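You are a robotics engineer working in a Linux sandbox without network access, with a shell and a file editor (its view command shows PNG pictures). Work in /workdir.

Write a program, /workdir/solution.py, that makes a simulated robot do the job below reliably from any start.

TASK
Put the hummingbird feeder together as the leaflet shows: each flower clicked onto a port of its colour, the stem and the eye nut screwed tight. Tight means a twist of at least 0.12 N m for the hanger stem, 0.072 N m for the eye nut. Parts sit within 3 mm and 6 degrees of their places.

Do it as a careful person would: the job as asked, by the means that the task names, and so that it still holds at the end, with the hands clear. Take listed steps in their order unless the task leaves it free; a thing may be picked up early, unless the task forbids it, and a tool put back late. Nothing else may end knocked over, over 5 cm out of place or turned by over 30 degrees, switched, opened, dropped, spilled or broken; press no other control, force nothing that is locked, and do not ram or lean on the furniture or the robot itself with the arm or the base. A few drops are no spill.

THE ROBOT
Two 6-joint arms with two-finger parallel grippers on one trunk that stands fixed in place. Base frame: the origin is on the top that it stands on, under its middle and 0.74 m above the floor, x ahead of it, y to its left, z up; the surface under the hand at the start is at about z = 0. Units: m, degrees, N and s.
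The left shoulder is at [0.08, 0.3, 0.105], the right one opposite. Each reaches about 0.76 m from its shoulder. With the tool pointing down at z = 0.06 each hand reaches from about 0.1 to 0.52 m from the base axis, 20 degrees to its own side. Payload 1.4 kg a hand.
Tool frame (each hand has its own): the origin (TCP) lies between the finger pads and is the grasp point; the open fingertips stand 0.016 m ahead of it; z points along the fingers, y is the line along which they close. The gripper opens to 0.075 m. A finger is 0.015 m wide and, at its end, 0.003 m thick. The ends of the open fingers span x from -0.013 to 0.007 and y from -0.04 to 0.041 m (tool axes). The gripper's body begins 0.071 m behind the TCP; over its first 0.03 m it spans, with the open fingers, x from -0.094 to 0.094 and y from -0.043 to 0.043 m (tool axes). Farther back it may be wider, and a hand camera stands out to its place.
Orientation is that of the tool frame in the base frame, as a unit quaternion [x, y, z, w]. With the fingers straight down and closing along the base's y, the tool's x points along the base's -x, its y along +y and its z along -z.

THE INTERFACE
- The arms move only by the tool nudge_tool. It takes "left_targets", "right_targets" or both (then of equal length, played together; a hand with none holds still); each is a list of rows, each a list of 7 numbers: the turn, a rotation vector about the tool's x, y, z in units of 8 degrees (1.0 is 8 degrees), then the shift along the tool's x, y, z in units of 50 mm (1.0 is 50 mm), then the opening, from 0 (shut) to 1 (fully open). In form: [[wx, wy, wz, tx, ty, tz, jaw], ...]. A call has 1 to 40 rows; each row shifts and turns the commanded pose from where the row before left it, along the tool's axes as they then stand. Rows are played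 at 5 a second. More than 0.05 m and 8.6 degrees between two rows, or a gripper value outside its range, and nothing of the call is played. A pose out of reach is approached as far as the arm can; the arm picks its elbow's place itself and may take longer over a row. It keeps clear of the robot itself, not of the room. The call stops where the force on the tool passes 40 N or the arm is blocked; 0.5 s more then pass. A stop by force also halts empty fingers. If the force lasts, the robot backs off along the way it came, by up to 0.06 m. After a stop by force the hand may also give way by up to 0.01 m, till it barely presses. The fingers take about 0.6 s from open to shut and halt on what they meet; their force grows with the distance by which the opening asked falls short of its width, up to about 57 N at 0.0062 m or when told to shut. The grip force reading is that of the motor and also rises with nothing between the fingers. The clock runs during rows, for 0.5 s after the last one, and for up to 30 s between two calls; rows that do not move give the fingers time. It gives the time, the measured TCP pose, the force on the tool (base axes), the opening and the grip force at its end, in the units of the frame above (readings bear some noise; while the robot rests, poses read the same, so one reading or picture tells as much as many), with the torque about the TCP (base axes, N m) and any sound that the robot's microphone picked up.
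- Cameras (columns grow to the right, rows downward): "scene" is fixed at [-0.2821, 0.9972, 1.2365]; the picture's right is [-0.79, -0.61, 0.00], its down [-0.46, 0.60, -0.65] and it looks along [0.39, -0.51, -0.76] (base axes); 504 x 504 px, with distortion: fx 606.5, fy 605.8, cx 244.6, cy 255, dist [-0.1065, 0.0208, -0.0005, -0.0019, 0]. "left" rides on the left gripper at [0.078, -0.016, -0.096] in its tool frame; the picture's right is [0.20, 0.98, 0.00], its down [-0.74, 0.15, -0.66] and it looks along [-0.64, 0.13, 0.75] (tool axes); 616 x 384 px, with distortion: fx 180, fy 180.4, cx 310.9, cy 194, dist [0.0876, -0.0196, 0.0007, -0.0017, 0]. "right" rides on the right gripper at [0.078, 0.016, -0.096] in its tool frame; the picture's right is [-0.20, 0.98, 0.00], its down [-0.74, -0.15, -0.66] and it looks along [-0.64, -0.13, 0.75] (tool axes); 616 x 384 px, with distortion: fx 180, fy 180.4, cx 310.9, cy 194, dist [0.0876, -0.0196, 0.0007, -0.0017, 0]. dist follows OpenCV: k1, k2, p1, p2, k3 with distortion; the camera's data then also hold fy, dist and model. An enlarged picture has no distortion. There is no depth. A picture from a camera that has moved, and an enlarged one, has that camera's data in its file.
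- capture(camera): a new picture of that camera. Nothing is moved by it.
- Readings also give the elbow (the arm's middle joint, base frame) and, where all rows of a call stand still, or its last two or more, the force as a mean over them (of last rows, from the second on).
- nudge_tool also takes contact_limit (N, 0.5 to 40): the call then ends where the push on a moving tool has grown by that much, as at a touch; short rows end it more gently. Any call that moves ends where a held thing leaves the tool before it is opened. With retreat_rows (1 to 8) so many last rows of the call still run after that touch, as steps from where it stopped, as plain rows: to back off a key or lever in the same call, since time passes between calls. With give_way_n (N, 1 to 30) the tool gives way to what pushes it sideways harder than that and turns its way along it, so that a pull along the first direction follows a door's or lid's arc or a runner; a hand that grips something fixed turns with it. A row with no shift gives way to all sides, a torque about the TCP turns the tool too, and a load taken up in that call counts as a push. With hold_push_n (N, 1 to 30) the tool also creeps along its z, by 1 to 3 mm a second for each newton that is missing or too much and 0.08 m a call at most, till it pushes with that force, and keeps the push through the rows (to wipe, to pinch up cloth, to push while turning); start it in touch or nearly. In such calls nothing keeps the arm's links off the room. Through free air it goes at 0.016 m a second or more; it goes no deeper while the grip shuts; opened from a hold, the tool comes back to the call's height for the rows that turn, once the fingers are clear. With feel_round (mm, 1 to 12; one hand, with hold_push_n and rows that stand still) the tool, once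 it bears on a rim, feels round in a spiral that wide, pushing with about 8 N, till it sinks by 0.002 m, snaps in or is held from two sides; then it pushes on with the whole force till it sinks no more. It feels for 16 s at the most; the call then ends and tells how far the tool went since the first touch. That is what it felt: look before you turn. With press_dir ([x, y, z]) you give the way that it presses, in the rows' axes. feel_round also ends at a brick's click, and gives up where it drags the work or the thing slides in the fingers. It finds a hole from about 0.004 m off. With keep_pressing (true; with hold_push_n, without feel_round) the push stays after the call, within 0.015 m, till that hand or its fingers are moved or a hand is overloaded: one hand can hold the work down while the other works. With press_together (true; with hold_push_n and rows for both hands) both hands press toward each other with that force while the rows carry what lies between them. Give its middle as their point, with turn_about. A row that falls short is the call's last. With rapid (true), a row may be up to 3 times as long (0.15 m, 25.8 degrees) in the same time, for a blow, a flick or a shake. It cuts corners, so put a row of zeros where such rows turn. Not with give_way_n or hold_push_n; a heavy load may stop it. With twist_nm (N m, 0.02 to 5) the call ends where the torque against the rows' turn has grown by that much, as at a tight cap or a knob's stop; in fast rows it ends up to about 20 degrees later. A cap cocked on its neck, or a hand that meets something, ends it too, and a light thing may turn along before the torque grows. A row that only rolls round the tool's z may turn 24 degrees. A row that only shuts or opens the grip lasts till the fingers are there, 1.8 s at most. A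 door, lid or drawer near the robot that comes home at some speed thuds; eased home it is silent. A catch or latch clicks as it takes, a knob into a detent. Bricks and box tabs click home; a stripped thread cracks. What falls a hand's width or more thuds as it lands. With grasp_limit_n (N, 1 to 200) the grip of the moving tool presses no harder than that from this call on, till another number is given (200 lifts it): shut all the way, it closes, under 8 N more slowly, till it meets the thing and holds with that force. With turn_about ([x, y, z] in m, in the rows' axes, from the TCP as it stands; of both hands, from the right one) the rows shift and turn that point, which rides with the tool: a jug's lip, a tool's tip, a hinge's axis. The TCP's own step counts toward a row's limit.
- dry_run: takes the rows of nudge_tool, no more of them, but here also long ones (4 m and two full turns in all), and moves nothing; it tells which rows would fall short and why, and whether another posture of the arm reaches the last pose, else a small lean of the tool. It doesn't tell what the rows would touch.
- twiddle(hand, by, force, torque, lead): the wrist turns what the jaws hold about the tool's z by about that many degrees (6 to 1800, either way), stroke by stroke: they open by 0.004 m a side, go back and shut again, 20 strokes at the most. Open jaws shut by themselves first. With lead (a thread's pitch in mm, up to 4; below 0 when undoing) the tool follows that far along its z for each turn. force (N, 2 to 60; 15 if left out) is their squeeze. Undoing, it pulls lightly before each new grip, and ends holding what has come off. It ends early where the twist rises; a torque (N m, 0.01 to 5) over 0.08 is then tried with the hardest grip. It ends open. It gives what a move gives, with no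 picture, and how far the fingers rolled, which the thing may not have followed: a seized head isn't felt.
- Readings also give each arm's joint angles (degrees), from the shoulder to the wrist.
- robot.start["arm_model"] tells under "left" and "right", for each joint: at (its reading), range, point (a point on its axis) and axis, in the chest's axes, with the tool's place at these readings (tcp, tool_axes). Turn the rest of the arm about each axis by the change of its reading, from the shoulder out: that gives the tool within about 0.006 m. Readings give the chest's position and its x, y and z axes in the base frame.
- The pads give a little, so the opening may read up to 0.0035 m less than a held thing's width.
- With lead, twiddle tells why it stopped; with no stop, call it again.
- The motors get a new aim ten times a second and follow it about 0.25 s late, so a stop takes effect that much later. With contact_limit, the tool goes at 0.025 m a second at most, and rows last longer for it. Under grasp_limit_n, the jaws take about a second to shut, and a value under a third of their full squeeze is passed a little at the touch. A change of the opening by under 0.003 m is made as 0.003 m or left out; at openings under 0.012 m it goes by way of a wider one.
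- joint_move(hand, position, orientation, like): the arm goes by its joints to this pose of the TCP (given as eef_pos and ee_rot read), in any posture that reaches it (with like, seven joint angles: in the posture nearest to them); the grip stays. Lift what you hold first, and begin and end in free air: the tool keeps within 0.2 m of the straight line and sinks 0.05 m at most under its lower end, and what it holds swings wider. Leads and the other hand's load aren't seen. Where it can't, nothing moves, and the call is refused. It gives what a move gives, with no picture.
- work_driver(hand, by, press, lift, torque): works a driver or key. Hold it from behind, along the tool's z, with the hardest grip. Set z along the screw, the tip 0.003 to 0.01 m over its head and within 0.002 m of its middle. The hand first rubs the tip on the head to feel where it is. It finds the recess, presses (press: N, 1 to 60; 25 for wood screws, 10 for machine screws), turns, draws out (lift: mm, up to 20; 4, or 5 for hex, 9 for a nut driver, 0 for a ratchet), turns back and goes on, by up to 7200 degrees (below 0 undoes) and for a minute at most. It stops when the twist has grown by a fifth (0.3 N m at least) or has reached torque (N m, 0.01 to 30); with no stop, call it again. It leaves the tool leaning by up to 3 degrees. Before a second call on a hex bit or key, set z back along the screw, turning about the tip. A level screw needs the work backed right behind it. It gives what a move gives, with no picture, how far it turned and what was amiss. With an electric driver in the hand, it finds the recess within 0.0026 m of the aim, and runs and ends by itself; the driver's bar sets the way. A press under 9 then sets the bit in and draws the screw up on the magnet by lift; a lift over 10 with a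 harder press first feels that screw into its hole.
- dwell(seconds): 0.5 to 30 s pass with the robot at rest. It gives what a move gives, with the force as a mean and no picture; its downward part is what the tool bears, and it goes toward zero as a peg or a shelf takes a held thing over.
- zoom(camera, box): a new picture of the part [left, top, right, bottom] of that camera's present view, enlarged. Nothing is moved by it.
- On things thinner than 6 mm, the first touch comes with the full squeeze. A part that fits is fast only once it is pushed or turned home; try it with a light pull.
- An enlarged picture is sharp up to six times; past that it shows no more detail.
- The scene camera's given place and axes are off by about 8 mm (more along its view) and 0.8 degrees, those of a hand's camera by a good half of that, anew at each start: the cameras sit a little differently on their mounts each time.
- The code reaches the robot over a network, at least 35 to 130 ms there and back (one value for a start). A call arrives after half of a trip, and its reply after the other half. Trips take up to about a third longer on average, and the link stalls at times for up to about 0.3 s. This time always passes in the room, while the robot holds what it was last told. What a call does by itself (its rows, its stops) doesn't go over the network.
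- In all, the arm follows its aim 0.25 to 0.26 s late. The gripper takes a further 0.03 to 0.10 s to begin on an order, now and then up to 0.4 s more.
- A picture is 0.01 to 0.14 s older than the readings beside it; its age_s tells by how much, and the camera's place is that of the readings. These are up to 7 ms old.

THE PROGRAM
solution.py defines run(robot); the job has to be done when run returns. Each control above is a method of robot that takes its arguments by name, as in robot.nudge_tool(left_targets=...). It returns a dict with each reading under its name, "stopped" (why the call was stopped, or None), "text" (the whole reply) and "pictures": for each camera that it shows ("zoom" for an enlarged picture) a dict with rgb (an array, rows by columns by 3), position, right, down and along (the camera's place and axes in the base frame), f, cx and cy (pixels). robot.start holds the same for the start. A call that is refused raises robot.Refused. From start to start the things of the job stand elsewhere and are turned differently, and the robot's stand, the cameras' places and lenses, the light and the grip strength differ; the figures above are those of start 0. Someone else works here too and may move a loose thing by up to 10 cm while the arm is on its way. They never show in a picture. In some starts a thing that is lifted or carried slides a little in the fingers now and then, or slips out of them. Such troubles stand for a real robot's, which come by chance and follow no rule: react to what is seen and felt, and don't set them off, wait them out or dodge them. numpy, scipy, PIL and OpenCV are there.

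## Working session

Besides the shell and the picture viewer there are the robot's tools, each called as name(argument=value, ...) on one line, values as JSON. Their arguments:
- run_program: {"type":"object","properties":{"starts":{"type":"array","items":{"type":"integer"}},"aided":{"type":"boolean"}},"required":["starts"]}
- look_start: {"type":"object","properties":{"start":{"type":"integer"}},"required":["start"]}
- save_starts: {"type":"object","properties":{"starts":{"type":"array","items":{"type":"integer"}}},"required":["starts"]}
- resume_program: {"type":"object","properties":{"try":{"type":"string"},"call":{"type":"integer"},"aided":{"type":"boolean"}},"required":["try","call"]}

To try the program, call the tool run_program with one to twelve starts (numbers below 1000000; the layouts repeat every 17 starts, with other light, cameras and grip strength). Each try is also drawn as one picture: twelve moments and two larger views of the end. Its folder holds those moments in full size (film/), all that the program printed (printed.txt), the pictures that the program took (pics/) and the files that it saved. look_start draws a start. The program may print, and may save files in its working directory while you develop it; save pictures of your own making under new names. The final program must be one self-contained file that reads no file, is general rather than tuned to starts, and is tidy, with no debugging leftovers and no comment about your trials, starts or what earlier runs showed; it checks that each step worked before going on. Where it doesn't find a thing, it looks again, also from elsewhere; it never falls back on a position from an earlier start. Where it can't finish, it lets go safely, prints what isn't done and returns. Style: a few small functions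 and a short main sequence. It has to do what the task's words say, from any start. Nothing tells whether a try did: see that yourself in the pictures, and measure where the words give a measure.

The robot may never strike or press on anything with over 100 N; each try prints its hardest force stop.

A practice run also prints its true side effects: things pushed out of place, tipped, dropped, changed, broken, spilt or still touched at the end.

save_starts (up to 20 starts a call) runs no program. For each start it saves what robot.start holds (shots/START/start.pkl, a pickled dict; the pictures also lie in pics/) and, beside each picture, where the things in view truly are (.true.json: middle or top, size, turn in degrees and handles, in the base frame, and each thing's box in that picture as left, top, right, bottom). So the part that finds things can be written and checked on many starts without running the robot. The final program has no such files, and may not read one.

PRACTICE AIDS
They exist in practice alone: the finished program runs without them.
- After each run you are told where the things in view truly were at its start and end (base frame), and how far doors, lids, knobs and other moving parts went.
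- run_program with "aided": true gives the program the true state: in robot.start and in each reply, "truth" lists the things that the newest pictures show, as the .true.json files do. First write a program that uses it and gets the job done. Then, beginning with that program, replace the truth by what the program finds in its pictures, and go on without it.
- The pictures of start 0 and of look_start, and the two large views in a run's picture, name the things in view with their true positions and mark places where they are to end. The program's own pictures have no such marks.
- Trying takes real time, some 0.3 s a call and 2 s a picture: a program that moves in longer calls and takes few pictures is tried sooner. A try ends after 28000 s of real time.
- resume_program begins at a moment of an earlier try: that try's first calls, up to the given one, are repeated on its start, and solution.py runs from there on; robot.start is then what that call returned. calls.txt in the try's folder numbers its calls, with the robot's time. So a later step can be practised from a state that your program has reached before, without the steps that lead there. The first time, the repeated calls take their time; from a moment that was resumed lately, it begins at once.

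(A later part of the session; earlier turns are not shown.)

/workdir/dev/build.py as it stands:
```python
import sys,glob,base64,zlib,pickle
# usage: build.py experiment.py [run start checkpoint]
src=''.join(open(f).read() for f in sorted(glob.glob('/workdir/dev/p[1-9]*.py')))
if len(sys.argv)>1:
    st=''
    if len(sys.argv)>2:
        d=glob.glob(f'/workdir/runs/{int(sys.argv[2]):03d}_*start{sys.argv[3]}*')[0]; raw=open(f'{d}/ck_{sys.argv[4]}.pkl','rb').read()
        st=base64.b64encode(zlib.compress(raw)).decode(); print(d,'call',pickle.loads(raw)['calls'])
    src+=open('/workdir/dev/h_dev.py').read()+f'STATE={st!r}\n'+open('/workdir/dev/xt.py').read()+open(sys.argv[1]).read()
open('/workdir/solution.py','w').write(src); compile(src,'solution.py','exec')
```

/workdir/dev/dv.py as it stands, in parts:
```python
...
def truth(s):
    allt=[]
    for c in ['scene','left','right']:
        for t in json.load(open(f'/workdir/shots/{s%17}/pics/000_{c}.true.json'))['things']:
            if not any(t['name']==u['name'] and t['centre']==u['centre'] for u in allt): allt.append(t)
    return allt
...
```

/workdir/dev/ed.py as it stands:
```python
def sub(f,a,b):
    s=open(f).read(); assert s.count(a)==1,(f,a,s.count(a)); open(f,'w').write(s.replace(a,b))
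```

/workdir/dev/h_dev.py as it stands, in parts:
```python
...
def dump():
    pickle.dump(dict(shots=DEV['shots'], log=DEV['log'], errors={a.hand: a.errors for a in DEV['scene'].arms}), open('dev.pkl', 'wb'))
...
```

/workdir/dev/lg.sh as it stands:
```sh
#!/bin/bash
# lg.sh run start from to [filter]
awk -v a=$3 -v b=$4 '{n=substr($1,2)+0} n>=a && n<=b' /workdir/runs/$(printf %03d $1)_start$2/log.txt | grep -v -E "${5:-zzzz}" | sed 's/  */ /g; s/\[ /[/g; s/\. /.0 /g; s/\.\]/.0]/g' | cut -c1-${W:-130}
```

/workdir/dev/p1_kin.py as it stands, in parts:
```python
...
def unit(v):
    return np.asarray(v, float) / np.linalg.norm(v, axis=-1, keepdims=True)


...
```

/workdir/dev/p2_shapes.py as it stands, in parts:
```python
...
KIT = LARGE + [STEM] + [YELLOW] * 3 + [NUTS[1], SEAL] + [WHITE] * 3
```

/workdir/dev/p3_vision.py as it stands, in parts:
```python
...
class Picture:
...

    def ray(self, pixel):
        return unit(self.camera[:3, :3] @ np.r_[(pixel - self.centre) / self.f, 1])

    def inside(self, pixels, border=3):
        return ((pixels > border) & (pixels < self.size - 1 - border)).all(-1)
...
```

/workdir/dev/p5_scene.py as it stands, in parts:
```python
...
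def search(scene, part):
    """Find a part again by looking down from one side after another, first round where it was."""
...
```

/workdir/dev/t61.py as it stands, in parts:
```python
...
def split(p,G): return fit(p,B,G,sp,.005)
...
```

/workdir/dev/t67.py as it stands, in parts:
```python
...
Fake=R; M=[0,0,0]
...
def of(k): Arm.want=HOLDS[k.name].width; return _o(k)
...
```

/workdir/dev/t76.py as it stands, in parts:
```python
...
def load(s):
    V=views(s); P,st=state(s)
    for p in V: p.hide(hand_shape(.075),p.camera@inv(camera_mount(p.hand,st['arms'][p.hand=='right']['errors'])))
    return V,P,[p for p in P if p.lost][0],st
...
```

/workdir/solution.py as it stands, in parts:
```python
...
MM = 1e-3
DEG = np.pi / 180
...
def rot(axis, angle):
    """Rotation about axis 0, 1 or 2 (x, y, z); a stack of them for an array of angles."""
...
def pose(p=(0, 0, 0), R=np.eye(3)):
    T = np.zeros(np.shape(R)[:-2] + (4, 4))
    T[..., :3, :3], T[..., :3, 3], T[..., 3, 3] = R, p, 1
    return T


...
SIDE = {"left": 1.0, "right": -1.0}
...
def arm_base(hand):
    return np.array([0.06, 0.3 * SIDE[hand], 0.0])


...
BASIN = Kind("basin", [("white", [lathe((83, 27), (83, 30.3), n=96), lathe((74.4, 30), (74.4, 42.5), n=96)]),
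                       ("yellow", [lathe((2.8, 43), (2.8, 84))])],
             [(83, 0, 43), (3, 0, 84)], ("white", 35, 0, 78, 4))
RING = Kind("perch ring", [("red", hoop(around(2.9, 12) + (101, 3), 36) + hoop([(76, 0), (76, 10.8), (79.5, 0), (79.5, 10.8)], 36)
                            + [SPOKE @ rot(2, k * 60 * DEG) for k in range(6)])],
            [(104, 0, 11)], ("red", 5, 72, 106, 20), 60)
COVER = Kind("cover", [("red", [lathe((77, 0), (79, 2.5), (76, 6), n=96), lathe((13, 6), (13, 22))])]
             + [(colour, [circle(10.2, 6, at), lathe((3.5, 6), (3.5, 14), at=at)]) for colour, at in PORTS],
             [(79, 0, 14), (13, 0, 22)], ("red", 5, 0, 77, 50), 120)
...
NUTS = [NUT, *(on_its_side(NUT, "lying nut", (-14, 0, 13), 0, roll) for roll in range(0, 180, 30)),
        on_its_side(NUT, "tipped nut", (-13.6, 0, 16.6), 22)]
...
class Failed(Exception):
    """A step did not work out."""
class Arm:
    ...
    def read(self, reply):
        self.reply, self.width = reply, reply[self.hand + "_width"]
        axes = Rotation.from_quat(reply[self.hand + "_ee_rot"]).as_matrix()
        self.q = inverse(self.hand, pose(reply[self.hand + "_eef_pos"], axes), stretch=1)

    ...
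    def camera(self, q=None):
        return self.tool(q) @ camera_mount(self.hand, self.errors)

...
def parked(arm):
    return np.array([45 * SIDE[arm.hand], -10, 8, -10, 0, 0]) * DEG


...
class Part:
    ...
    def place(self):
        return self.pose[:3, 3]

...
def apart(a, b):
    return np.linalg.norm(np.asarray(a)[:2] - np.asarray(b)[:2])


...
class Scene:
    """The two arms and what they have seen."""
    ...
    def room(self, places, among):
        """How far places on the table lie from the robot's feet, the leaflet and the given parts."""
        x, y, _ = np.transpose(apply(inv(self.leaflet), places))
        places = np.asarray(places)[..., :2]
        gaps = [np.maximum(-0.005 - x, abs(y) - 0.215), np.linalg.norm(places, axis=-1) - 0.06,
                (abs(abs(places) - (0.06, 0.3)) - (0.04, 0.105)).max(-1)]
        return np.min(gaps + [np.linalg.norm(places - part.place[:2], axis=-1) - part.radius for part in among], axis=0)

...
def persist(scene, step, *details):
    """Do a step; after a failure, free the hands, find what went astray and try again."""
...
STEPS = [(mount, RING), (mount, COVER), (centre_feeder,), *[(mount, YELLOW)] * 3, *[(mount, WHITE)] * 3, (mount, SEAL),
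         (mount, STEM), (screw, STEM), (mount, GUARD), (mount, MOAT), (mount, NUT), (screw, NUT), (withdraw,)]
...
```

```bash
cd /workdir/dev; W=200 ./lg.sh 34 123 565 595 creep; echo; grep -h -i "force" ../runs/034_start126/log.txt | cut -c1-300; echo; W=160 ./lg.sh 34 124 420 560 'creep\|held\|look'
```

```text
[566 734s] look rain guard True [455.2 -371.0 1.3] tilt [-0.1 0.1]
[571 739s] held 0.99 width 22.1 [15.5 -0.3 32.6] tilt [0.3 -0.2]
[571 739s] picked rain guard right [455.2 -371.0 ] lean 32
[573 746s] travel right [71.0 12.0 -24.0 -20.0 -4.0 -9.0] lean 32
[574 746s] held 1.00 width 22.1 [15.5 -0.4 32.7] tilt [-0.5 0.6]
[574 746s] look basin True [254.0 37.8 0.1] tilt [0.1 -0.1]
[575 748s] bring right [58.0 11.0 -20.0 -21.0 4.0 2.0] lean 31 w 22.1
[578 751s] held 1.00 width 22.1 [15.5 -0.4 32.8] tilt [0.3 -1.6]
[578 751s] look basin False [254.0 37.8 0.1] tilt [0.1 -0.1]
[578 751s] FAILED: the basin is not as it was left
[580 756s] travel right [1.0 -14.0 44.0 -60.0 -2.0 -3.0] lean 33
[581 758s] slid [-245.1 -250.0 -126.7] tilt [0.3 0.3] F [-0.4, -1.5, 4.7]
[584 761s] look rain guard True [341.8 -301.2 0.1] tilt [-0.0 -0.0]
[584 761s] put down
[586 764s] travel right [-45.0 -10.0 8.0 -10.0 0.0 0.0] lean 13
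[588 768s] travel left [-50.0 0.0 0.0 -6.0 0.0 -90.0] lean 2
[589 768s] FOUND basin [253.1 39.3 0.0 ]
[591 774s] travel left [45.0 -10.0 8.0 -10.0 0.0 0.0] lean 8
[592 774s] grasp right [-0.0 -11.0 49.0 -68.0 2.0 2.0] 1 r32:10.0
[594 776s] travel right [-0.0 -14.0 41.0 -58.0 2.0 2.0] lean 32
[595 776s] look rain guard True [341.8 -301.1 -0.1] tilt [0.0 0.0]

[194 258s]   ~ nudge_tool stopped in row 4 (right hand): the force on the tool passed its limit at 40 N (the readings are from after the stop); the commanded pose is now the measured one heard: snap | stopped in row 4 (right hand): the force on the tool passed its limit at 40 N (the readings are fro

[422 514s] look hanger stem True [317.5 581.5 0.8] tilt [-0.4 -0.5]
[427 520s] held 0.96 width 20.7 [7.9 0.0 75.2] tilt [-0.7 -0.4]
[427 520s] picked hanger stem left [317.5 581.5] lean 7
[429 525s] travel left [-50.0 9.0 -7.0 -9.0 -2.0 -7.0] lean 6
[430 525s] held 0.82 width 20.7 [7.9 -0.1 75.1] tilt [-0.5 -0.9]
[430 525s] look basin True [251.6 79.3 -0.0 ] tilt [-0.2 -0.0 ]
[430 525s] bring left [-51.0 10.0 -6.0 -10.0 -1.0 -7.0] lean 6 w 20.7
[433 528s] held 0.84 width 20.7 [8.3 -0.1 74.0 ] tilt [-1.5 0.5]
[433 528s] look basin True [251.1 78.6 -0.1] tilt [-0.1 0.1]
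[434 530s] creep [-2.1 0.1 18.6] tilt [-0.4 -0.5] F [-1.2, 0.0, 0.3]
[435 530s] held 0.80 width 20.7 [7.2 0.1 76.5] tilt [-0.4 -0.3]
[435 530s] look basin True [251.5 78.2 0.2] tilt [-0.3 0.2]
[436 531s] creep [-1.0 0.1 15.5] tilt [0.5 -0.3] F [-1.4, 0.1, -1.3]
[437 532s] creep [-0.9 -0.1 15.4] tilt [0.4 0.1] F [-2.3, 0.8, -0.4]
[440 535s] held 0.81 width 20.7 [7.8 -0.0 75.5] tilt [-1.2 0.4]
[440 535s] look basin True [251.1 78.4 0.0 ] tilt [-0.2 0.1]
[441 537s] creep [-1.8 0.7 19.0 ] tilt [-0.2 -0.6] F [0.2, -0.4, 0.8]
[442 537s] held 0.85 width 20.7 [7.4 0.0 76.0 ] tilt [-0.9 -0.1]
[442 537s] look basin True [251.1 78.5 -0.2] tilt [-0.2 0.1]
[443 539s] creep [-1.0 0.2 16.8] tilt [-0.1 -0.1] F [-0.8, -0.1, 1.0]
[444 540s] creep [-0.0 0.1 14.3] tilt [0.0 -0.1] F [0.6, -0.1, 0.2]
[444 540s] aligned [-0.0 0.1 14.3] tilt [0.0 -0.1] F [0.6, -0.1, 0.2]
[445 541s] tap [0.5 0.2 12.3] tilt [0.0 -0.1] F [1.8, -1.3, 7.7]
[446 543s] rest [0.5 0.2 -0.2]
[449 546s] held 0.75 width 20.7 [7.1 0.1 76.5] tilt [-1.3 0.4]
[449 546s] look basin True [250.8 78.2 -0.1] tilt [-0.1 0.1]
[450 547s] creep [-3.2 -0.1 18.8] tilt [-0.3 -0.8] F [-0.8, -0.2, 0.4]
[451 547s] held 0.81 width 20.7 [7.1 0.2 76.8] tilt [-0.9 -0.2]
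[451 547s] look basin True [251.1 78.4 -0.2] tilt [-0.1 0.1]
[452 549s] creep [-1.9 0.6 15.0 ] tilt [0.2 -0.1] F [-0.4, -0.4, 0.4]
[453 550s] creep [-1.2 -0.7 14.7] tilt [0.1 0.3] F [-0.6, -0.1, 0.0]
[453 550s] aligned [-1.2 -0.7 14.7] tilt [0.1 0.3] F [-0.6, -0.1, 0.0]
[454 551s] tap [-1.5 -0.8 11.2] tilt [0.2 0.4] F [3.3, -3.5, 10.3]
[455 553s] rest [-0.3 -0.8 -1.1]
[458 556s] held 0.80 width 20.7 [7.2 0.1 76.4] tilt [-1.4 0.4]
[458 556s] look basin True [251.3 78.3 0.2] tilt [-0.2 0.1]
[459 557s] creep [-0.2 -0.4 16.9] tilt [0.2 -0.3] F [-1.0, -0.1, 0.0]
[460 557s] held 0.78 width 20.7 [7.3 0.0 76.0 ] tilt [-0.5 -0.0 ]
[460 557s] look basin True [251.0 78.2 -0.2] tilt [-0.2 0.2]
[461 559s] creep [0.7 -0.1 17.5] tilt [-0.2 -0.3] F [-0.6, -0.8, 0.6]
[462 560s] creep [1.7 -0.1 15.1] tilt [-0.0 0.1] F [-0.9, -0.5, 0.4]
[462 560s] aligned [1.7 -0.1 15.1] tilt [-0.0 0.1] F [-0.9, -0.5, 0.4]
[463 562s] tap [0.8 -0.0 12.2] tilt [-0.1 -0.0 ] F [2.3, -2.7, 9.9]
[464 563s] rest [-0.7 0.2 -0.0 ]
[467 566s] held 0.83 width 20.7 [7.1 0.1 76.7] tilt [-1.0 -0.1]
[467 566s] look basin True [251.9 77.4 0.7] tilt [-0.3 0.2]
[468 568s] creep [-2.8 1.0 18.5] tilt [-0.0 -0.3] F [-0.2, -1.4, 0.6]
[469 568s] held 0.83 width 20.7 [7.1 0.1 76.5] tilt [-0.7 0.2]
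[469 568s] look basin True [251.0 78.2 0.0 ] tilt [-0.2 0.2]
[470 569s] creep [-0.5 1.5 16.2] tilt [-0.4 -0.4] F [0.4, 0.0, 1.3]
[471 570s] creep [-1.2 1.2 14.6] tilt [-0.2 0.0 ] F [-0.2, -0.7, 1.1]
[471 570s] aligned [-1.2 1.2 14.6] tilt [-0.2 0.0 ] F [-0.2, -0.7, 1.1]
[472 572s] tap [-1.0 1.3 11.6] tilt [-0.1 -0.0 ] F [1.6, -2.9, 10.1]
[473 573s] rest [-0.5 0.3 -0.6]
[476 576s] held 0.76 width 20.7 [6.9 0.1 76.9] tilt [-0.8 0.5]
[476 576s] look basin True [251.3 78.0 -0.2] tilt [-0.2 0.2]
[477 578s] creep [-1.8 -0.6 18.8] tilt [-0.1 -0.3] F [-0.5, -0.6, 1.3]
[478 578s] held 0.77 width 20.7 [7.3 -0.0 76.0 ] tilt [-0.7 0.2]
[478 578s] look basin True [251.2 78.0 -0.1] tilt [-0.1 0.1]
[479 580s] creep [-1.7 -0.8 16.1] tilt [0.2 -0.4] F [-0.6, 0.5, -0.6]
[480 581s] creep [0.0 -0.7 14.4] tilt [0.0 -0.0] F [-1.3, 0.1, 0.3]
[480 581s] aligned [0.0 -0.7 14.4] tilt [0.0 -0.0] F [-1.3, 0.1, 0.3]
[481 582s] tap [1.0 -0.9 12.1] tilt [-0.0 0.1] F [0.7, -3.6, 10.2]
[482 584s] rest [0.5 0.1 -0.2]
[485 587s] held 0.85 width 20.7 [6.8 0.1 76.9] tilt [-0.9 0.0 ]
[485 587s] look basin True [251.2 78.1 -0.1] tilt [-0.3 0.2]
[486 588s] creep [-0.2 0.7 18.8] tilt [0.2 -0.6] F [-0.6, -0.7, 1.3]
[487 588s] held 0.81 width 20.7 [6.9 0.1 76.9] tilt [-0.9 -0.4]
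[487 588s] look basin True [251.4 78.1 0.1] tilt [-0.3 0.2]
[488 590s] creep [1.5 1.3 16.2] tilt [-0.1 -0.1] F [-0.9, -0.3, 1.0]
[489 591s] creep [2.3 1.2 14.6] tilt [-0.2 -0.0 ] F [-0.2, -0.1, 0.9]
[489 591s] aligned [2.3 1.2 14.6] tilt [-0.2 -0.0 ] F [-0.2, -0.1, 0.9]
[490 592s] tap [1.2 0.2 10.9] tilt [-0.1 0.2] F [1.8, -2.0, 9.4]
[491 594s] rest [-0.5 -0.5 -1.3]
[494 597s] held 0.84 width 20.7 [6.8 0.1 77.0 ] tilt [-1.3 0.5]
[494 597s] look basin True [251.4 78.2 -0.2] tilt [-0.2 0.1]
[495 599s] creep [-3.7 -0.3 18.3] tilt [0.1 -0.3] F [-1.4, 0.7, -0.5]
[496 599s] held 0.83 width 20.7 [6.8 0.1 76.9] tilt [-0.2 -0.2]
[496 599s] look basin True [251.1 78.4 -0.1] tilt [-0.2 0.1]
[497 600s] creep [-3.4 0.7 16.3] tilt [0.2 -0.1] F [0.1, -0.2, 0.0]
[498 601s] creep [-2.1 0.3 15.3] tilt [-0.1 -0.0 ] F [0.4, -0.1, 0.5]
[498 601s] aligned [-2.1 0.3 15.3] tilt [-0.1 -0.0 ] F [0.4, -0.1, 0.5]
[499 603s] tap [-3.2 0.1 11.2] tilt [-0.1 -0.0 ] F [1.5, -2.9, 10.4]
[500 604s] rest [-0.9 0.1 -1.0 ]
[503 607s] held 0.89 width 20.7 [5.7 -0.1 79.2] tilt [-2.5 2.0 ]
[503 607s] look basin True [251.3 78.3 -0.2] tilt [-0.2 0.1]
[504 609s] creep [-2.4 -1.1 18.9] tilt [-2.4 -0.9] F [0.2, -0.6, -0.1]
[505 609s] held 0.84 width 20.7 [5.5 0.1 79.6] tilt [-2.3 1.6]
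[505 609s] look basin True [251.2 78.3 -0.3] tilt [-0.2 0.1]
[506 610s] creep [-0.8 -1.4 15.3] tilt [-2.2 -0.5] F [-0.5, 0.0, 0.2]
[507 611s] creep [-1.7 -0.4 13.8] tilt [-1.9 -0.5] F [-0.9, 0.1, -0.1]
[510 614s] held 0.86 width 20.7 [5.6 0.0 79.3] tilt [-0.9 0.3]
[510 614s] look basin True [251.0 78.2 -0.1] tilt [-0.2 0.0 ]
[511 616s] creep [-2.2 -1.5 18.8] tilt [-0.3 -0.4] F [-0.2, 0.6, 0.9]
[512 616s] held 0.78 width 20.7 [5.9 0.0 78.7] tilt [-1.0 0.3]
[512 616s] look basin True [251.1 78.4 -0.2] tilt [-0.2 0.1]
[513 618s] creep [-2.8 -1.2 14.9] tilt [0.2 -0.1] F [-0.7, 0.1, -0.7]
[514 619s] creep [-0.4 -1.1 13.5] tilt [-0.0 -0.1] F [-0.2, -0.4, -0.3]
[514 619s] aligned [-0.4 -1.1 13.5] tilt [-0.0 -0.1] F [-0.2, -0.4, -0.3]
[515 620s] tap [-0.3 -0.9 13.0 ] tilt [-0.2 0.0 ] F [2.5, -3.4, 9.3]
[516 622s] rest [0.4 0.1 0.8]
[519 624s] held 0.89 width 20.7 [5.4 0.1 79.8] tilt [-1.0 -0.1]
[519 624s] look basin True [251.2 78.5 -0.2] tilt [-0.2 0.0 ]
[520 626s] creep [1.0 -0.3 18.8] tilt [-0.0 -0.5] F [-0.2, -0.1, 0.8]
[521 626s] held 0.86 width 20.7 [5.5 0.1 79.4] tilt [-0.7 -0.2]
[521 626s] look basin True [251.0 78.1 -0.1] tilt [-0.1 0.2]
[522 627s] creep [1.9 -0.1 16.2] tilt [-0.0 -0.1] F [-0.8, -0.5, -0.3]
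[523 629s] creep [2.0 0.3 15.0 ] tilt [0.1 -0.2] F [0.3, -0.4, -0.4]
[526 632s] held 0.84 width 20.7 [5.9 -0.0 78.7] tilt [-0.9 0.1]
[526 632s] look basin True [251.0 78.7 -0.0 ] tilt [-0.2 -0.0 ]
[527 633s] creep [1.2 -0.7 19.5] tilt [-0.5 -0.4] F [-0.9, -0.1, 0.8]
[528 633s] held 0.85 width 20.7 [5.5 0.1 79.7] tilt [-0.7 0.1]
[528 633s] look basin True [251.1 78.1 -0.1] tilt [-0.2 0.2]
[529 635s] creep [2.2 -1.1 16.1] tilt [-0.1 -0.0 ] F [-0.6, 0.2, 0.5]
[530 636s] creep [2.0 -0.1 15.3] tilt [-0.0 0.0] F [-0.8, 0.5, 0.6]
[530 636s] aligned [2.0 -0.1 15.3] tilt [-0.0 0.0] F [-0.8, 0.5, 0.6]
[531 638s] tap [2.3 0.3 5.2] tilt [0.5 0.1] F [-0.5, 0.8, 0.1]
[532 639s] slid [2.3 0.6 4.5] tilt [-0.6 -0.1] F [2.8, -3.8, 4.7]
[535 642s] look hanger stem True [252.5 76.5 76.0 ] tilt [-0.5 0.7]
[535 642s] look basin True [250.5 78.9 2.7] tilt [0.8 -0.9]
[535 642s] CK 11 mount hanger stem real 1465 cpu 60
[537 648s] travel left [-45.0 6.0 1.0 -9.0 7.0 82.0] lean 8
[538 648s] look basin True [251.0 77.9 2.8] tilt [0.8 0.6]
[544 658s] twist False 18 [0.09, 0.07, 0.06] 0.06 150.6
[547 663s] look basin True [251.5 78.4 2.8] tilt [0.8 0.6]
[553 673s] twist False 18 [0.06, 0.09, 0.09] 0.06 152.7
[556 679s] look basin True [251.4 78.8 2.5] tilt [0.7 0.5]
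```

```bash
cd /workdir/dev; cat t67.py; ls; ls ../shots | head -50
```

```text
# kinematic mock: exercises the motion code
import dv
from dv import *
src=open('t18.py').read(); exec(src[src.index('NAME='):src.index('def lean')])
class R(Fake):
    def dry_run(s,**k):
        rows=np.array(next(iter(k.values()))); assert len(rows)<=40 and np.isfinite(rows).all()
        M[0]=max(M[0],np.linalg.norm(rows[:,:3],axis=1).sum()*8); M[1]=max(M[1],np.linalg.norm(rows[:,3:6],axis=1).sum()*.05); M[2]+=1; return {'text':''}
Fake=R; M=[0,0,0]
def fplay(moves,touching=False,push=0.,**o):
    for a,P in moves.items():
        rows=np.array(a.rows(P,push)); assert np.isfinite(rows).all() and len(rows)<=40; a.q=np.array(P[-1])
        if a.opening==0: a.width=a.want*MM
        else: a.width=a.opening
    return {'stopped':None,'text':'snap','left_contact_force':[0,0,9],'right_contact_force':[0,0,9],'left_torque':[0,0,.3],'right_torque':[0,0,.3]}
Arm.borne=lambda s:True; dv.play=fplay; dv.look_at=lambda *a,**k:True; dv.look_at_held=lambda *a,**k:1; Arm.photo=lambda *a:None; dv.centre_on_pin=lambda *a:0
def tt(arm,part,g): pass
dv.touch_table=tt
_o=dv.opening_for
def of(k): Arm.want=HOLDS[k.name].width; return _o(k)
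dv.opening_for=of
for s in map(int,sys.argv[1:]):
    sc=scene_of(s); t0=time.time(); out=[]
    for p in sc.of(NUTS[1]): p.kind=NUTS[-1]
    for st in STEPS:
        if st[0] is mount and not sc.of(st[1]) and not (st[1] is NUT and any(p.kind in NUTS for p in sc.parts)): continue
        try: st[0](sc,*st[1:])
        except Failed as e: out.append('FAILED[%s]'%e)
    print(s,'%.0fs'%(time.time()-t0),M,*out,flush=True)
bak10
bak11
bak12
bak6
bak7
bak8
bak9
build.py
cr.py
dv.py
e1.py
e2.py
e3.py
e4.py
ed.py
explib.py
fit0.py
g1.py
g10.py
g11.py
g2.py
g3.py
g3b.py
g4.py
g5.py
g6.py
g7.py
g8.py
g9.py
guard.pkl
h_dev.py
kfit.py
kin.py
lay.py
lg.sh
mo.py
old.py
old_motion0.py
ov.py
p1_kin.py
p2_shapes.py
p3_vision.py
p3b_cal.py
p4_motion.py
p5_scene.py
p6_pick.py
p7_mount.py
p8_main.py
pics4.pkl
pnp4.pkl
pnp7_2.pkl
pnp7_5.pkl
pnp7_9.pkl
raw.py
sm.py
t1.py
t10.py
t11.py
t12.py
t13.py
t14.py
t15.py
t16.py
t17.py
t18.py
t19.py
t2.py
t20.py
t21.py
t22.py
t3.py
t30.py
t31.py
t32.py
t33.py
t34.py
t35.py
t36.py
t37.py
t38.py
t39.py
t4.py
t40.py
t41.py
t42.py
t43.py
t44.py
t5.py
t50.py
t51.py
t52.py
t53.py
t54.py
t55.py
t6.py
t60.py
t61.py
t62.py
t63.py
t64.py
t65.py
t66.py
t67.py
t68.py
t69.py
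t7.py
t70.py
t71.py
t72.py
t73.py
t74.py
t75.py
t76.py
t77.py
t8.py
t9.py
taps.pkl
taps.py
viz.py
x1.py
x10.py
x11.py
x12.py
x13.py
x14.py
x2.py
x3.py
x4.py
x5.py
x6.py
x7.py
x8.py
x9.py
xall.py
xt.py
0
1
10
11
12
13
14
15
16
2
3
4
5
6
7
8
9
```

```bash
cd /workdir/dev; sed -n '/^NAME=/,/^def lean/p' t18.py; cat dv.py; cat lay.py | head -40; python3 - <<'E'
import json,glob
for s in range(17):
    things={}
    for f in glob.glob(f'/workdir/shots/{s}/pics/*.true.json'):
        d=json.load(open(f))
        d=d if isinstance(d,list) else d.get('things',d)
        for t in d: things[(t['name'],tuple(t.get('middle',t.get('top'))))]=t
    print(s,' '.join('%s(%.2f,%.2f)'%(''.join(w[0] for w in k[0].split()),k[1][0],k[1][1]) for k in sorted(things)))
E
```

```text
NAME={'nectar basin':BASIN,'perch ring':RING,'feeder cover':COVER,'sealing ring':SEAL,'rain guard':GUARD,'ant moat':MOAT,'yellow feeding flower':YELLOW,'white feeding flower':WHITE,'hanger stem':STEM,'eye nut':NUTS[1]}
class Fake:
    def __init__(s,n): s.start=pickle.load(open(f'/workdir/shots/{n}/start.pkl','rb'))
def scene_of(s):
    sc=Scene(Fake(s))
    for a in sc.arms: a.errors=np.zeros(18); a.q=parked(a)
    for t in truth(s):
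        if t['name'] in NAME:
            k=NAME[t['name']]; sc.parts.append(Part(k,pose([*t['centre'][:2],0],rot(2,(t['yaw']+(-90 if k is NUTS[1] else 0))*DEG))))
        if t['name']=='leaflet': sc.leaflet=pose([*t['centre'][:2],0],rot(2,(t['yaw']+90)*DEG))@pose([-.0965,0,0])
    sc.feeder=sc.of(BASIN)[0]; return sc
def lean(T): return np.degrees(np.arcsin(-T[2,0]))
import pickle,sys,glob,json,re,time
for _f in sorted(glob.glob('/workdir/dev/p[1-8]*.py')): exec(open(_f).read())
from viz import *
from scipy.optimize import least_squares
np.set_printoptions(precision=2,suppress=True,linewidth=200)
def campose(p): return pose(p['position'],Rotation.from_matrix(np.array([p['right'],p['down'],p['along']]).T).as_matrix())
def draw(pic,items,scale=1,crop=None):
    im=cv2.resize(pic.rgb.astype(np.uint8),None,fx=scale,fy=scale,interpolation=cv2.INTER_CUBIC); U=[]
    for shape,T,*scr in items:
        screen=np.unpackbits(scr[0]).reshape(pic.dark.shape) if scr else pic.screen
        for c,pieces in shape[::-1]:
            P,N,_,screen=outline(pic,pieces,T,screen)
            if not c: continue
            u=(pic.pixels(P)+.5)*scale-.5; U.append(u)
            for v in u: cv2.circle(im,(int(v[0]*16),int(v[1]*16)),8,(0,0,255) if c!='black' else (0,255,255),-1,cv2.LINE_AA,4)
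    if crop:
        c=np.vstack(U).mean(0).astype(int); im=cv2.getRectSubPix(im,crop,(float(c[0]),float(c[1])))
    return im
def truth(s):
    allt=[]
    for c in ['scene','left','right']:
        for t in json.load(open(f'/workdir/shots/{s%17}/pics/000_{c}.true.json'))['things']:
            if not any(t['name']==u['name'] and t['centre']==u['centre'] for u in allt): allt.append(t)
    return allt
def geomfit(views,make,p0,free,spread=(.003,.003,.003,.004,.004,.05),iters=5,doubt=.004):
    """views: list of (picture,T guess). Fits shape parameters jointly with poses."""
    p=dict(p0); Ts=[fit(pic,make(p),T,(.01,.01,.01)+tuple(spread[3:]),doubt)[0] for pic,T in views]
    for it in range(iters):
        obs=[]; sh=make(p)
        for (pic,G),T in zip(views,Ts):
            o=[]
            for gi,(c,pieces) in enumerate(sh):
                P,N,_,_=outline(pic,pieces,T,pic.screen)
                if not len(P): continue
                off,ok=edge_offsets(pic,c,pic.pixels(P),N,5 if it<2 else 3); ok&=~np.isnan(off)
                # express samples as combination of two corners
                pts,(a,b),_=silhouette(pic,pieces,T); d=pts[b]-pts[a]; t=np.clip(((P[:,None]-pts[a])*d).sum(-1)/((d*d).sum(-1)+1e-18),0,1)
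                k=np.argmin(np.linalg.norm(pts[a]+t[...,None]*d-P[:,None],axis=-1),1); t=t[np.arange(len(k)),k]
                o.append((gi,a[k][ok],b[k][ok],t[ok,None],N[ok],(pic.pixels(P)+N*off[:,None])[ok]))
            obs.append(o)
        def res(x):
            q=dict(p); q.update({k:p[k]+x[6*len(Ts)+i] for i,k in enumerate(free)}); V=[np.vstack(g[1]) for g in make(q)]; R=[]
            for n,((pic,G),T,o) in enumerate(zip(views,Ts,obs)):
                T=nudged(T,x[6*n:6*n+6]*[1e-3,1e-3,1e-3,1e-2,1e-2,1e-2])
                for gi,a,b,t,N,Q in o: R.append(((pic.pixels(apply(T,V[gi][a]*(1-t)+V[gi][b]*t))-Q)*N).sum(1))
                R.append(pose_error(T,G)/spread*.5)
            R.append(x[6*len(Ts):]/5); return np.concatenate(R)
        r=least_squares(res,np.zeros(6*len(Ts)+len(free)),loss='cauchy',f_scale=1 if it<2 else .5,max_nfev=8,diff_step=None)
        Ts=[nudged(T,r.x[6*n:6*n+6]*[1e-3,1e-3,1e-3,1e-2,1e-2,1e-2]) for n,T in enumerate(Ts)]
        p.update({k:p[k]+r.x[6*len(Ts)+i] for i,k in enumerate(free)})
    print('n',len(r.fun),'med',np.median(abs(r.fun)).round(3),{k:round(float(p[k]),2) for k in free},'dz',np.array([(T-G)[2,3] for T,(_,G) in zip(Ts,views)])*1e3)
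    return p,Ts
import json,numpy as np,cv2
def truth(s):
    allt=[]
    for c in ['scene','left','right']:
        for t in json.load(open(f'/workdir/shots/{s}/pics/000_{c}.true.json'))['things']:
            if not any(t['name']==u['name'] and t['centre']==u['centre'] for u in allt): allt.append(t)
    return allt
if __name__=='__main__':
    RAD={'nectar basin':.083,'perch ring':.104,'feeder cover':.079,'sealing ring':.012,'rain guard':.06,'ant moat':.028,'yellow feeding flower':.014,'white feeding flower':.014,'hanger stem':.013,'eye nut':.02}
    COL={'nectar basin':(255,255,255),'perch ring':(0,0,255),'feeder cover':(0,0,200),'sealing ring':(0,0,0),'rain guard':(0,160,0),'ant moat':(80,0,255),'yellow feeding flower':(0,255,255),'white feeding flower':(255,255,255),'hanger stem':(0,150,220),'eye nut':(255,100,0)}
    S=270; ims=[]
    for s in range(17):
        im=np.full((int(.9*S),int(1.75*S),3),130,np.uint8); u=lambda x,y:(int((.88-y)*S),int((.78-x)*S))
        for y in(.3,-.3): cv2.circle(im,u(.06,y),int(.045*S),(50,50,50),-1); cv2.circle(im,u(.06,y),int(.48*S),(100,100,100),1)
        cv2.circle(im,u(0,0),int(.05*S),(50,50,50),-1)
        T=truth(s)
        for t in T:
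            x,y,_=t['centre']
            if t['name'] in RAD: cv2.circle(im,u(x,y),int(RAD[t['name']]*S),COL[t['name']],2 if t['name']=='perch ring' else -1)
            elif t['name']=='leaflet':
                a=np.radians(t['yaw']); R=np.array([[np.cos(a),-np.sin(a)],[np.sin(a),np.cos(a)]]); P=np.array([[.21,.0965],[.21,-.0965],[-.21,-.0965],[-.21,.0965]])@R.T+[x,y]
                cv2.polylines(im,[np.array([u(*p) for p in P])],True,(255,200,200),1)
        cv2.putText(im,f'{s} n={len(T)}',(4,14),0,.5,(0,0,0),1); ims.append(cv2.copyMakeBorder(im,1,1,1,1,0))
    ims.append(ims[0]*0)
    cv2.imwrite('/tmp/a.png',np.vstack([np.hstack(ims[i:i+3]) for i in range(0,18,3)]))Traceback (most recent call last):
  File "<stdin>", line 7, in <module>
TypeError: 'NoneType' object is not iterable
```

```bash
cd /workdir/dev; cat > t78.py <<'E'
import dv,ast
from dv import *
L={}
for f in sorted(glob.glob('/workdir/runs/0[23][0-9]_start*/log.txt')):
    s=int(re.search(r'start(\d+)',f)[1])
    for l in open(f):
        m=re.search(r'survey (\[.*\])',l)
        if m and len(ast.literal_eval(m[1]))==14: L[s%17]=ast.literal_eval(m[1])
RAD={k.name[:6]:max(k.body)[0] for k in KIT}
lf={s:next((t for t in truth(s) if t['name']=='leaflet'),None) for s in range(17)}
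pickle.dump((L,lf),open('layouts.pkl','wb'))
for s in sorted(L):
    P=np.array([p[1:] for p in L[s]],float); r=np.array([RAD[p[0]] for p in L[s]])
    D=np.linalg.norm(P[:,None]-P,axis=-1)-r[:,None]-r+np.eye(14)*1e3
    reach=np.min([np.linalg.norm(P-[60,y],axis=1) for y in (300,-300)],0)
    print(s,'gap %.0f'%D.min(),'reach %.0f %s .. %.0f %s'%(reach.min(),L[s][reach.argmin()][0],reach.max(),L[s][reach.argmax()][0]),'trunk %.0f'%np.linalg.norm(P,axis=1).min(),'xmin %.0f'%P[:,0].min(),'|y| %.0f'%abs(P[:,1]).max(),'basin',[p[1:] for p in L[s] if p[0]=='basin'],'ring',[p[1:] for p in L[s] if p[0]=='perch '],'cover',[p[1:] for p in L[s] if p[0]=='cover'],'leaf',lf[s] and (lf[s]['centre'][:2],lf[s]['yaw']))
E
python3 t78.py
```

```text
0 gap 45 reach 174 sealin .. 564 yellow trunk 122 xmin 10 |y| 728 basin [(288, 193)] ring [(298, 487)] cover [(277, -78)] leaf ([0.614, 0.452], -85.0)
1 gap 40 reach 87 white  .. 542 yellow trunk 266 xmin 123 |y| 676 basin [(261, -187)] ring [(248, 96)] cover [(123, -475)] leaf ([0.585, 0.007], -101.0)
2 gap 27 reach 102 white  .. 540 rain g trunk 121 xmin 105 |y| 481 basin [(280, 40)] ring [(310, 274)] cover [(283, -187)] leaf ([0.574, 0.27], -100.0)
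3 gap 37 reach 216 cover .. 583 yellow trunk 268 xmin 182 |y| 705 basin [(372, -163)] ring [(249, 99)] cover [(237, -424)] leaf ([0.603, 0.032], -86.0)
4 gap 46 reach 147 white  .. 534 white  trunk 114 xmin 34 |y| 693 basin [(270, -226)] ring [(294, 6)] cover [(227, -452)] leaf ([0.571, -0.076], -89.0)
5 gap 48 reach 195 basin .. 539 lying  trunk 178 xmin 25 |y| 753 basin [(253, 270)] ring [(131, 532)] cover [(181, 60)] leaf ([0.558, 0.52], -89.0)
6 gap 42 reach 169 lying  .. 545 yellow trunk 86 xmin 44 |y| 606 basin [(245, -112)] ring [(306, 150)] cover [(226, -349)] leaf ([0.626, 0.071], -88.0)
7 gap 34 reach 110 white  .. 502 white  trunk 165 xmin 107 |y| 536 basin [(170, -110)] ring [(286, 176)] cover [(264, -325)] leaf ([0.584, 0.073], -99.0)
8 gap 47 reach 121 white  .. 569 rain g trunk 199 xmin 90 |y| 731 basin [(318, 220)] ring [(199, 498)] cover [(198, -21)] leaf ([0.624, 0.444], -89.0)
9 gap 34 reach 132 sealin .. 472 ant mo trunk 261 xmin 24 |y| 622 basin [(304, -194)] ring [(260, 23)] cover [(294, -403)] leaf ([0.63, 0.039], -87.0)
10 gap 23 reach 141 yellow .. 518 ant mo trunk 166 xmin 66 |y| 606 basin [(267, 208)] ring [(356, 452)] cover [(166, -7)] leaf ([0.64, 0.389], -90.0)
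11 gap 46 reach 125 yellow .. 498 ant mo trunk 213 xmin 37 |y| 602 basin [(257, -86)] ring [(276, 194)] cover [(289, -322)] leaf ([0.625, 0.092], -91.0)
12 gap 23 reach 124 white  .. 511 yellow trunk 250 xmin 163 |y| 535 basin [(250, 1)] ring [(311, 247)] cover [(255, -202)] leaf ([0.599, 0.249], -90.0)
13 gap 44 reach 137 yellow .. 538 rain g trunk 84 xmin 12 |y| 640 basin [(298, -192)] ring [(324, 79)] cover [(323, -414)] leaf ([0.601, 0.017], -96.0)
14 gap 39 reach 123 yellow .. 526 sealin trunk 82 xmin 0 |y| 774 basin [(243, 278)] ring [(288, 499)] cover [(240, 29)] leaf ([0.54, 0.486], -95.0)
15 gap 24 reach 106 lying  .. 368 yellow trunk 155 xmin 29 |y| 475 basin [(230, -27)] ring [(318, 207)] cover [(234, -253)] leaf ([0.577, 0.059], -91.0)
16 gap 35 reach 121 lying  .. 523 white  trunk 227 xmin 38 |y| 706 basin [(285, -229)] ring [(224, 39)] cover [(266, -437)] leaf ([0.562, -0.095], -95.0)
```

```bash
cd /workdir/dev; python3 - <<'E'
s=open('t67.py').read()
s=s[:s.index('for s in map(int')]
s+='''
L,LF=pickle.load(open('layouts.pkl','rb')); KN={k.name[:6]:k for k in KIT}
def random_scene(seed):
    rng=np.random.default_rng(seed); s=seed%17; sc=Scene(Fake(s))
    for a in sc.arms: a.errors=np.zeros(18); a.q=parked(a)
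    dy=rng.uniform(-.05,.05); t=LF[s]
    sc.leaflet=pose([rng.uniform(.54,.64),t['centre'][1]+dy,0],rot(2,rng.uniform(-11,6)*DEG))@pose([-.0965,0,0])
    for name,x,y in L[s]:
        k=KN.get(name,NUTS[-1]); r=max(k.body)[0]*MM; sd=.035 if k in (BASIN,RING,COVER) else .12
        for n in range(100000):
            p=np.r_[np.array([x*MM,y*MM+dy])+rng.normal(size=2)*sd*(1+n/3000),0]
            reach=min(apart(p,arm_base(h)) for h in SIDE)
            if p[0]>0 and reach<.585 and abs(p[1])<.78 and sc.room(p,[])>r+.006 and all(apart(p,o.place)>r+o.radius+.023 for o in sc.parts): break
        if k is NUTS[-1] and rng.random()<.5: k=NUTS[rng.integers(1,7)]
        sc.parts.append(Part(k,pose(p,rot(2,rng.uniform(0,6.3)))))
    sc.feeder=sc.of(BASIN)[0]; return sc
_pd=dv.put_down; N=[0]
def pd(*a): N[0]+=1; return _pd(*a)
dv.put_down=pd
_Fi=Failed.__init__; FL=[]
def _fi(s,*a): _Fi(s,*a); FL.append(a[0])
Failed.__init__=_fi
if __name__=='__main__':
  for s in range(int(sys.argv[1]),int(sys.argv[2])):
    sc=random_scene(s); t0=time.time(); out=[]; N[0]=0; FL.clear()
    for st in STEPS:
        try: persist(sc,*st)
        except Failed as e:
            out.append('STOPPED[%s %s: %s]'%(st[0].__name__,st[1:] and st[1].name,e)); out.append(str([(p.kind.name,*np.int32(p.place[:2]*1e3).tolist()) for p in sc.parts if p is sc.feeder or p.kind.name in str(e)])); break
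    print(s,'%.0fs'%(time.time()-t0),'putdowns',N[0],'fails',len(FL),set(FL) or '',*out,flush=True)
'''
open('t79.py','w').write(s)
E
timeout 100 python3 t79.py 0 3
cat > unused.py <<'E'
import ast,re
src=open('/workdir/solution.py').read(); t=ast.parse(src)
names=[n.name for n in ast.walk(t) if isinstance(n,(ast.FunctionDef,ast.ClassDef))]
names+=[x.id for n in t.body if isinstance(n,ast.Assign) for g in n.targets for x in ast.walk(g) if isinstance(x,ast.Name)]
names+=[(a.asname or a.name) for n in t.body if isinstance(n,(ast.Import,ast.ImportFrom)) for a in n.names]
used=[n.id for n in ast.walk(t) if isinstance(n,ast.Name) and isinstance(n.ctx,ast.Load)]+[n.attr for n in ast.walk(t) if isinstance(n,ast.Attribute)]
print('unused',[n for n in names if n not in used])
for f in ast.walk(t):
    if isinstance(f,ast.FunctionDef):
        loads={n.id for n in ast.walk(f) if isinstance(n,ast.Name) and isinstance(n.ctx,ast.Load)}
        st={n.id for n in ast.walk(f) if isinstance(n,ast.Name) and isinstance(n.ctx,ast.Store)}|{a.arg for a in f.args.args}
        if st-loads-{'_'}: print(f.name,st-loads-{'_'})
print('longest',sorted(((f.end_lineno-f.lineno+1,f.name) for f in ast.walk(t) if isinstance(f,ast.FunctionDef)),reverse=True)[:8]); print(max(map(len,src.split('\n'))))
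E
python3 build.py; python3 unused.py
```

```text
0 12s putdowns 3 fails 0 
1 10s putdowns 3 fails 0 
2 8s putdowns 1 fails 0 
unused ['__init__', 'ray', '__init__', '__init__', '__init__']
longest [(27, 'fit'), (27, 'calibrate'), (25, 'screw'), (21, 'pick'), (20, 'survey'), (20, 'patch_votes'), (20, 'clearance'), (19, 'set_on')]
149
```

```bash
cd /workdir/dev; python3 - <<'E'
from ed import sub
sub('p3_vision.py','''    def ray(self, pixel):
        return unit(self.camera[:3, :3] @ np.r_[(pixel - self.centre) / self.f, 1])

''','')
s=open('p1_kin.py').read()
open('p1_kin.py','w').write('''"""Put the hummingbird feeder together as its leaflet shows.

Both hand cameras survey the table, and the arms are calibrated on what they see. Each part is then picked, lined up over
its pin by fitting its outline in close pictures, and lowered by feel. Flowers are pushed until they click, and the stem
and the eye nut are turned until the twist rises. The main sequence is STEPS, at the end of the file.
"""

'''+s)
E
python3 build.py; python3 unused.py; head -22 ../solution.py; (nohup nice -n 15 python3 t79.py 3 220 > rand1.txt 2>&1 &)
```

```text
unused ['__init__', '__init__', '__init__', '__init__']
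longest [(27, 'fit'), (27, 'calibrate'), (25, 'screw'), (21, 'pick'), (20, 'survey'), (20, 'patch_votes'), (20, 'clearance'), (19, 'set_on')]
149
"""Put the hummingbird feeder together as its leaflet shows.

Both hand cameras survey the table, and the arms are calibrated on what they see. Each part is then picked, lined up over
its pin by fitting its outline in close pictures, and lowered by feel. Flowers are pushed until they click, and the stem
and the eye nut are turned until the twist rises. The main sequence is STEPS, at the end of the file.
"""

import contextlib
import copy
import heapq
import itertools
import re
from dataclasses import dataclass, replace
from typing import NamedTuple

import cv2
import numpy as np
from scipy.linalg import block_diag
from scipy.ndimage import gaussian_filter1d, map_coordinates
from scipy.optimize import least_squares, nnls
from scipy.spatial.transform import Rotation
```

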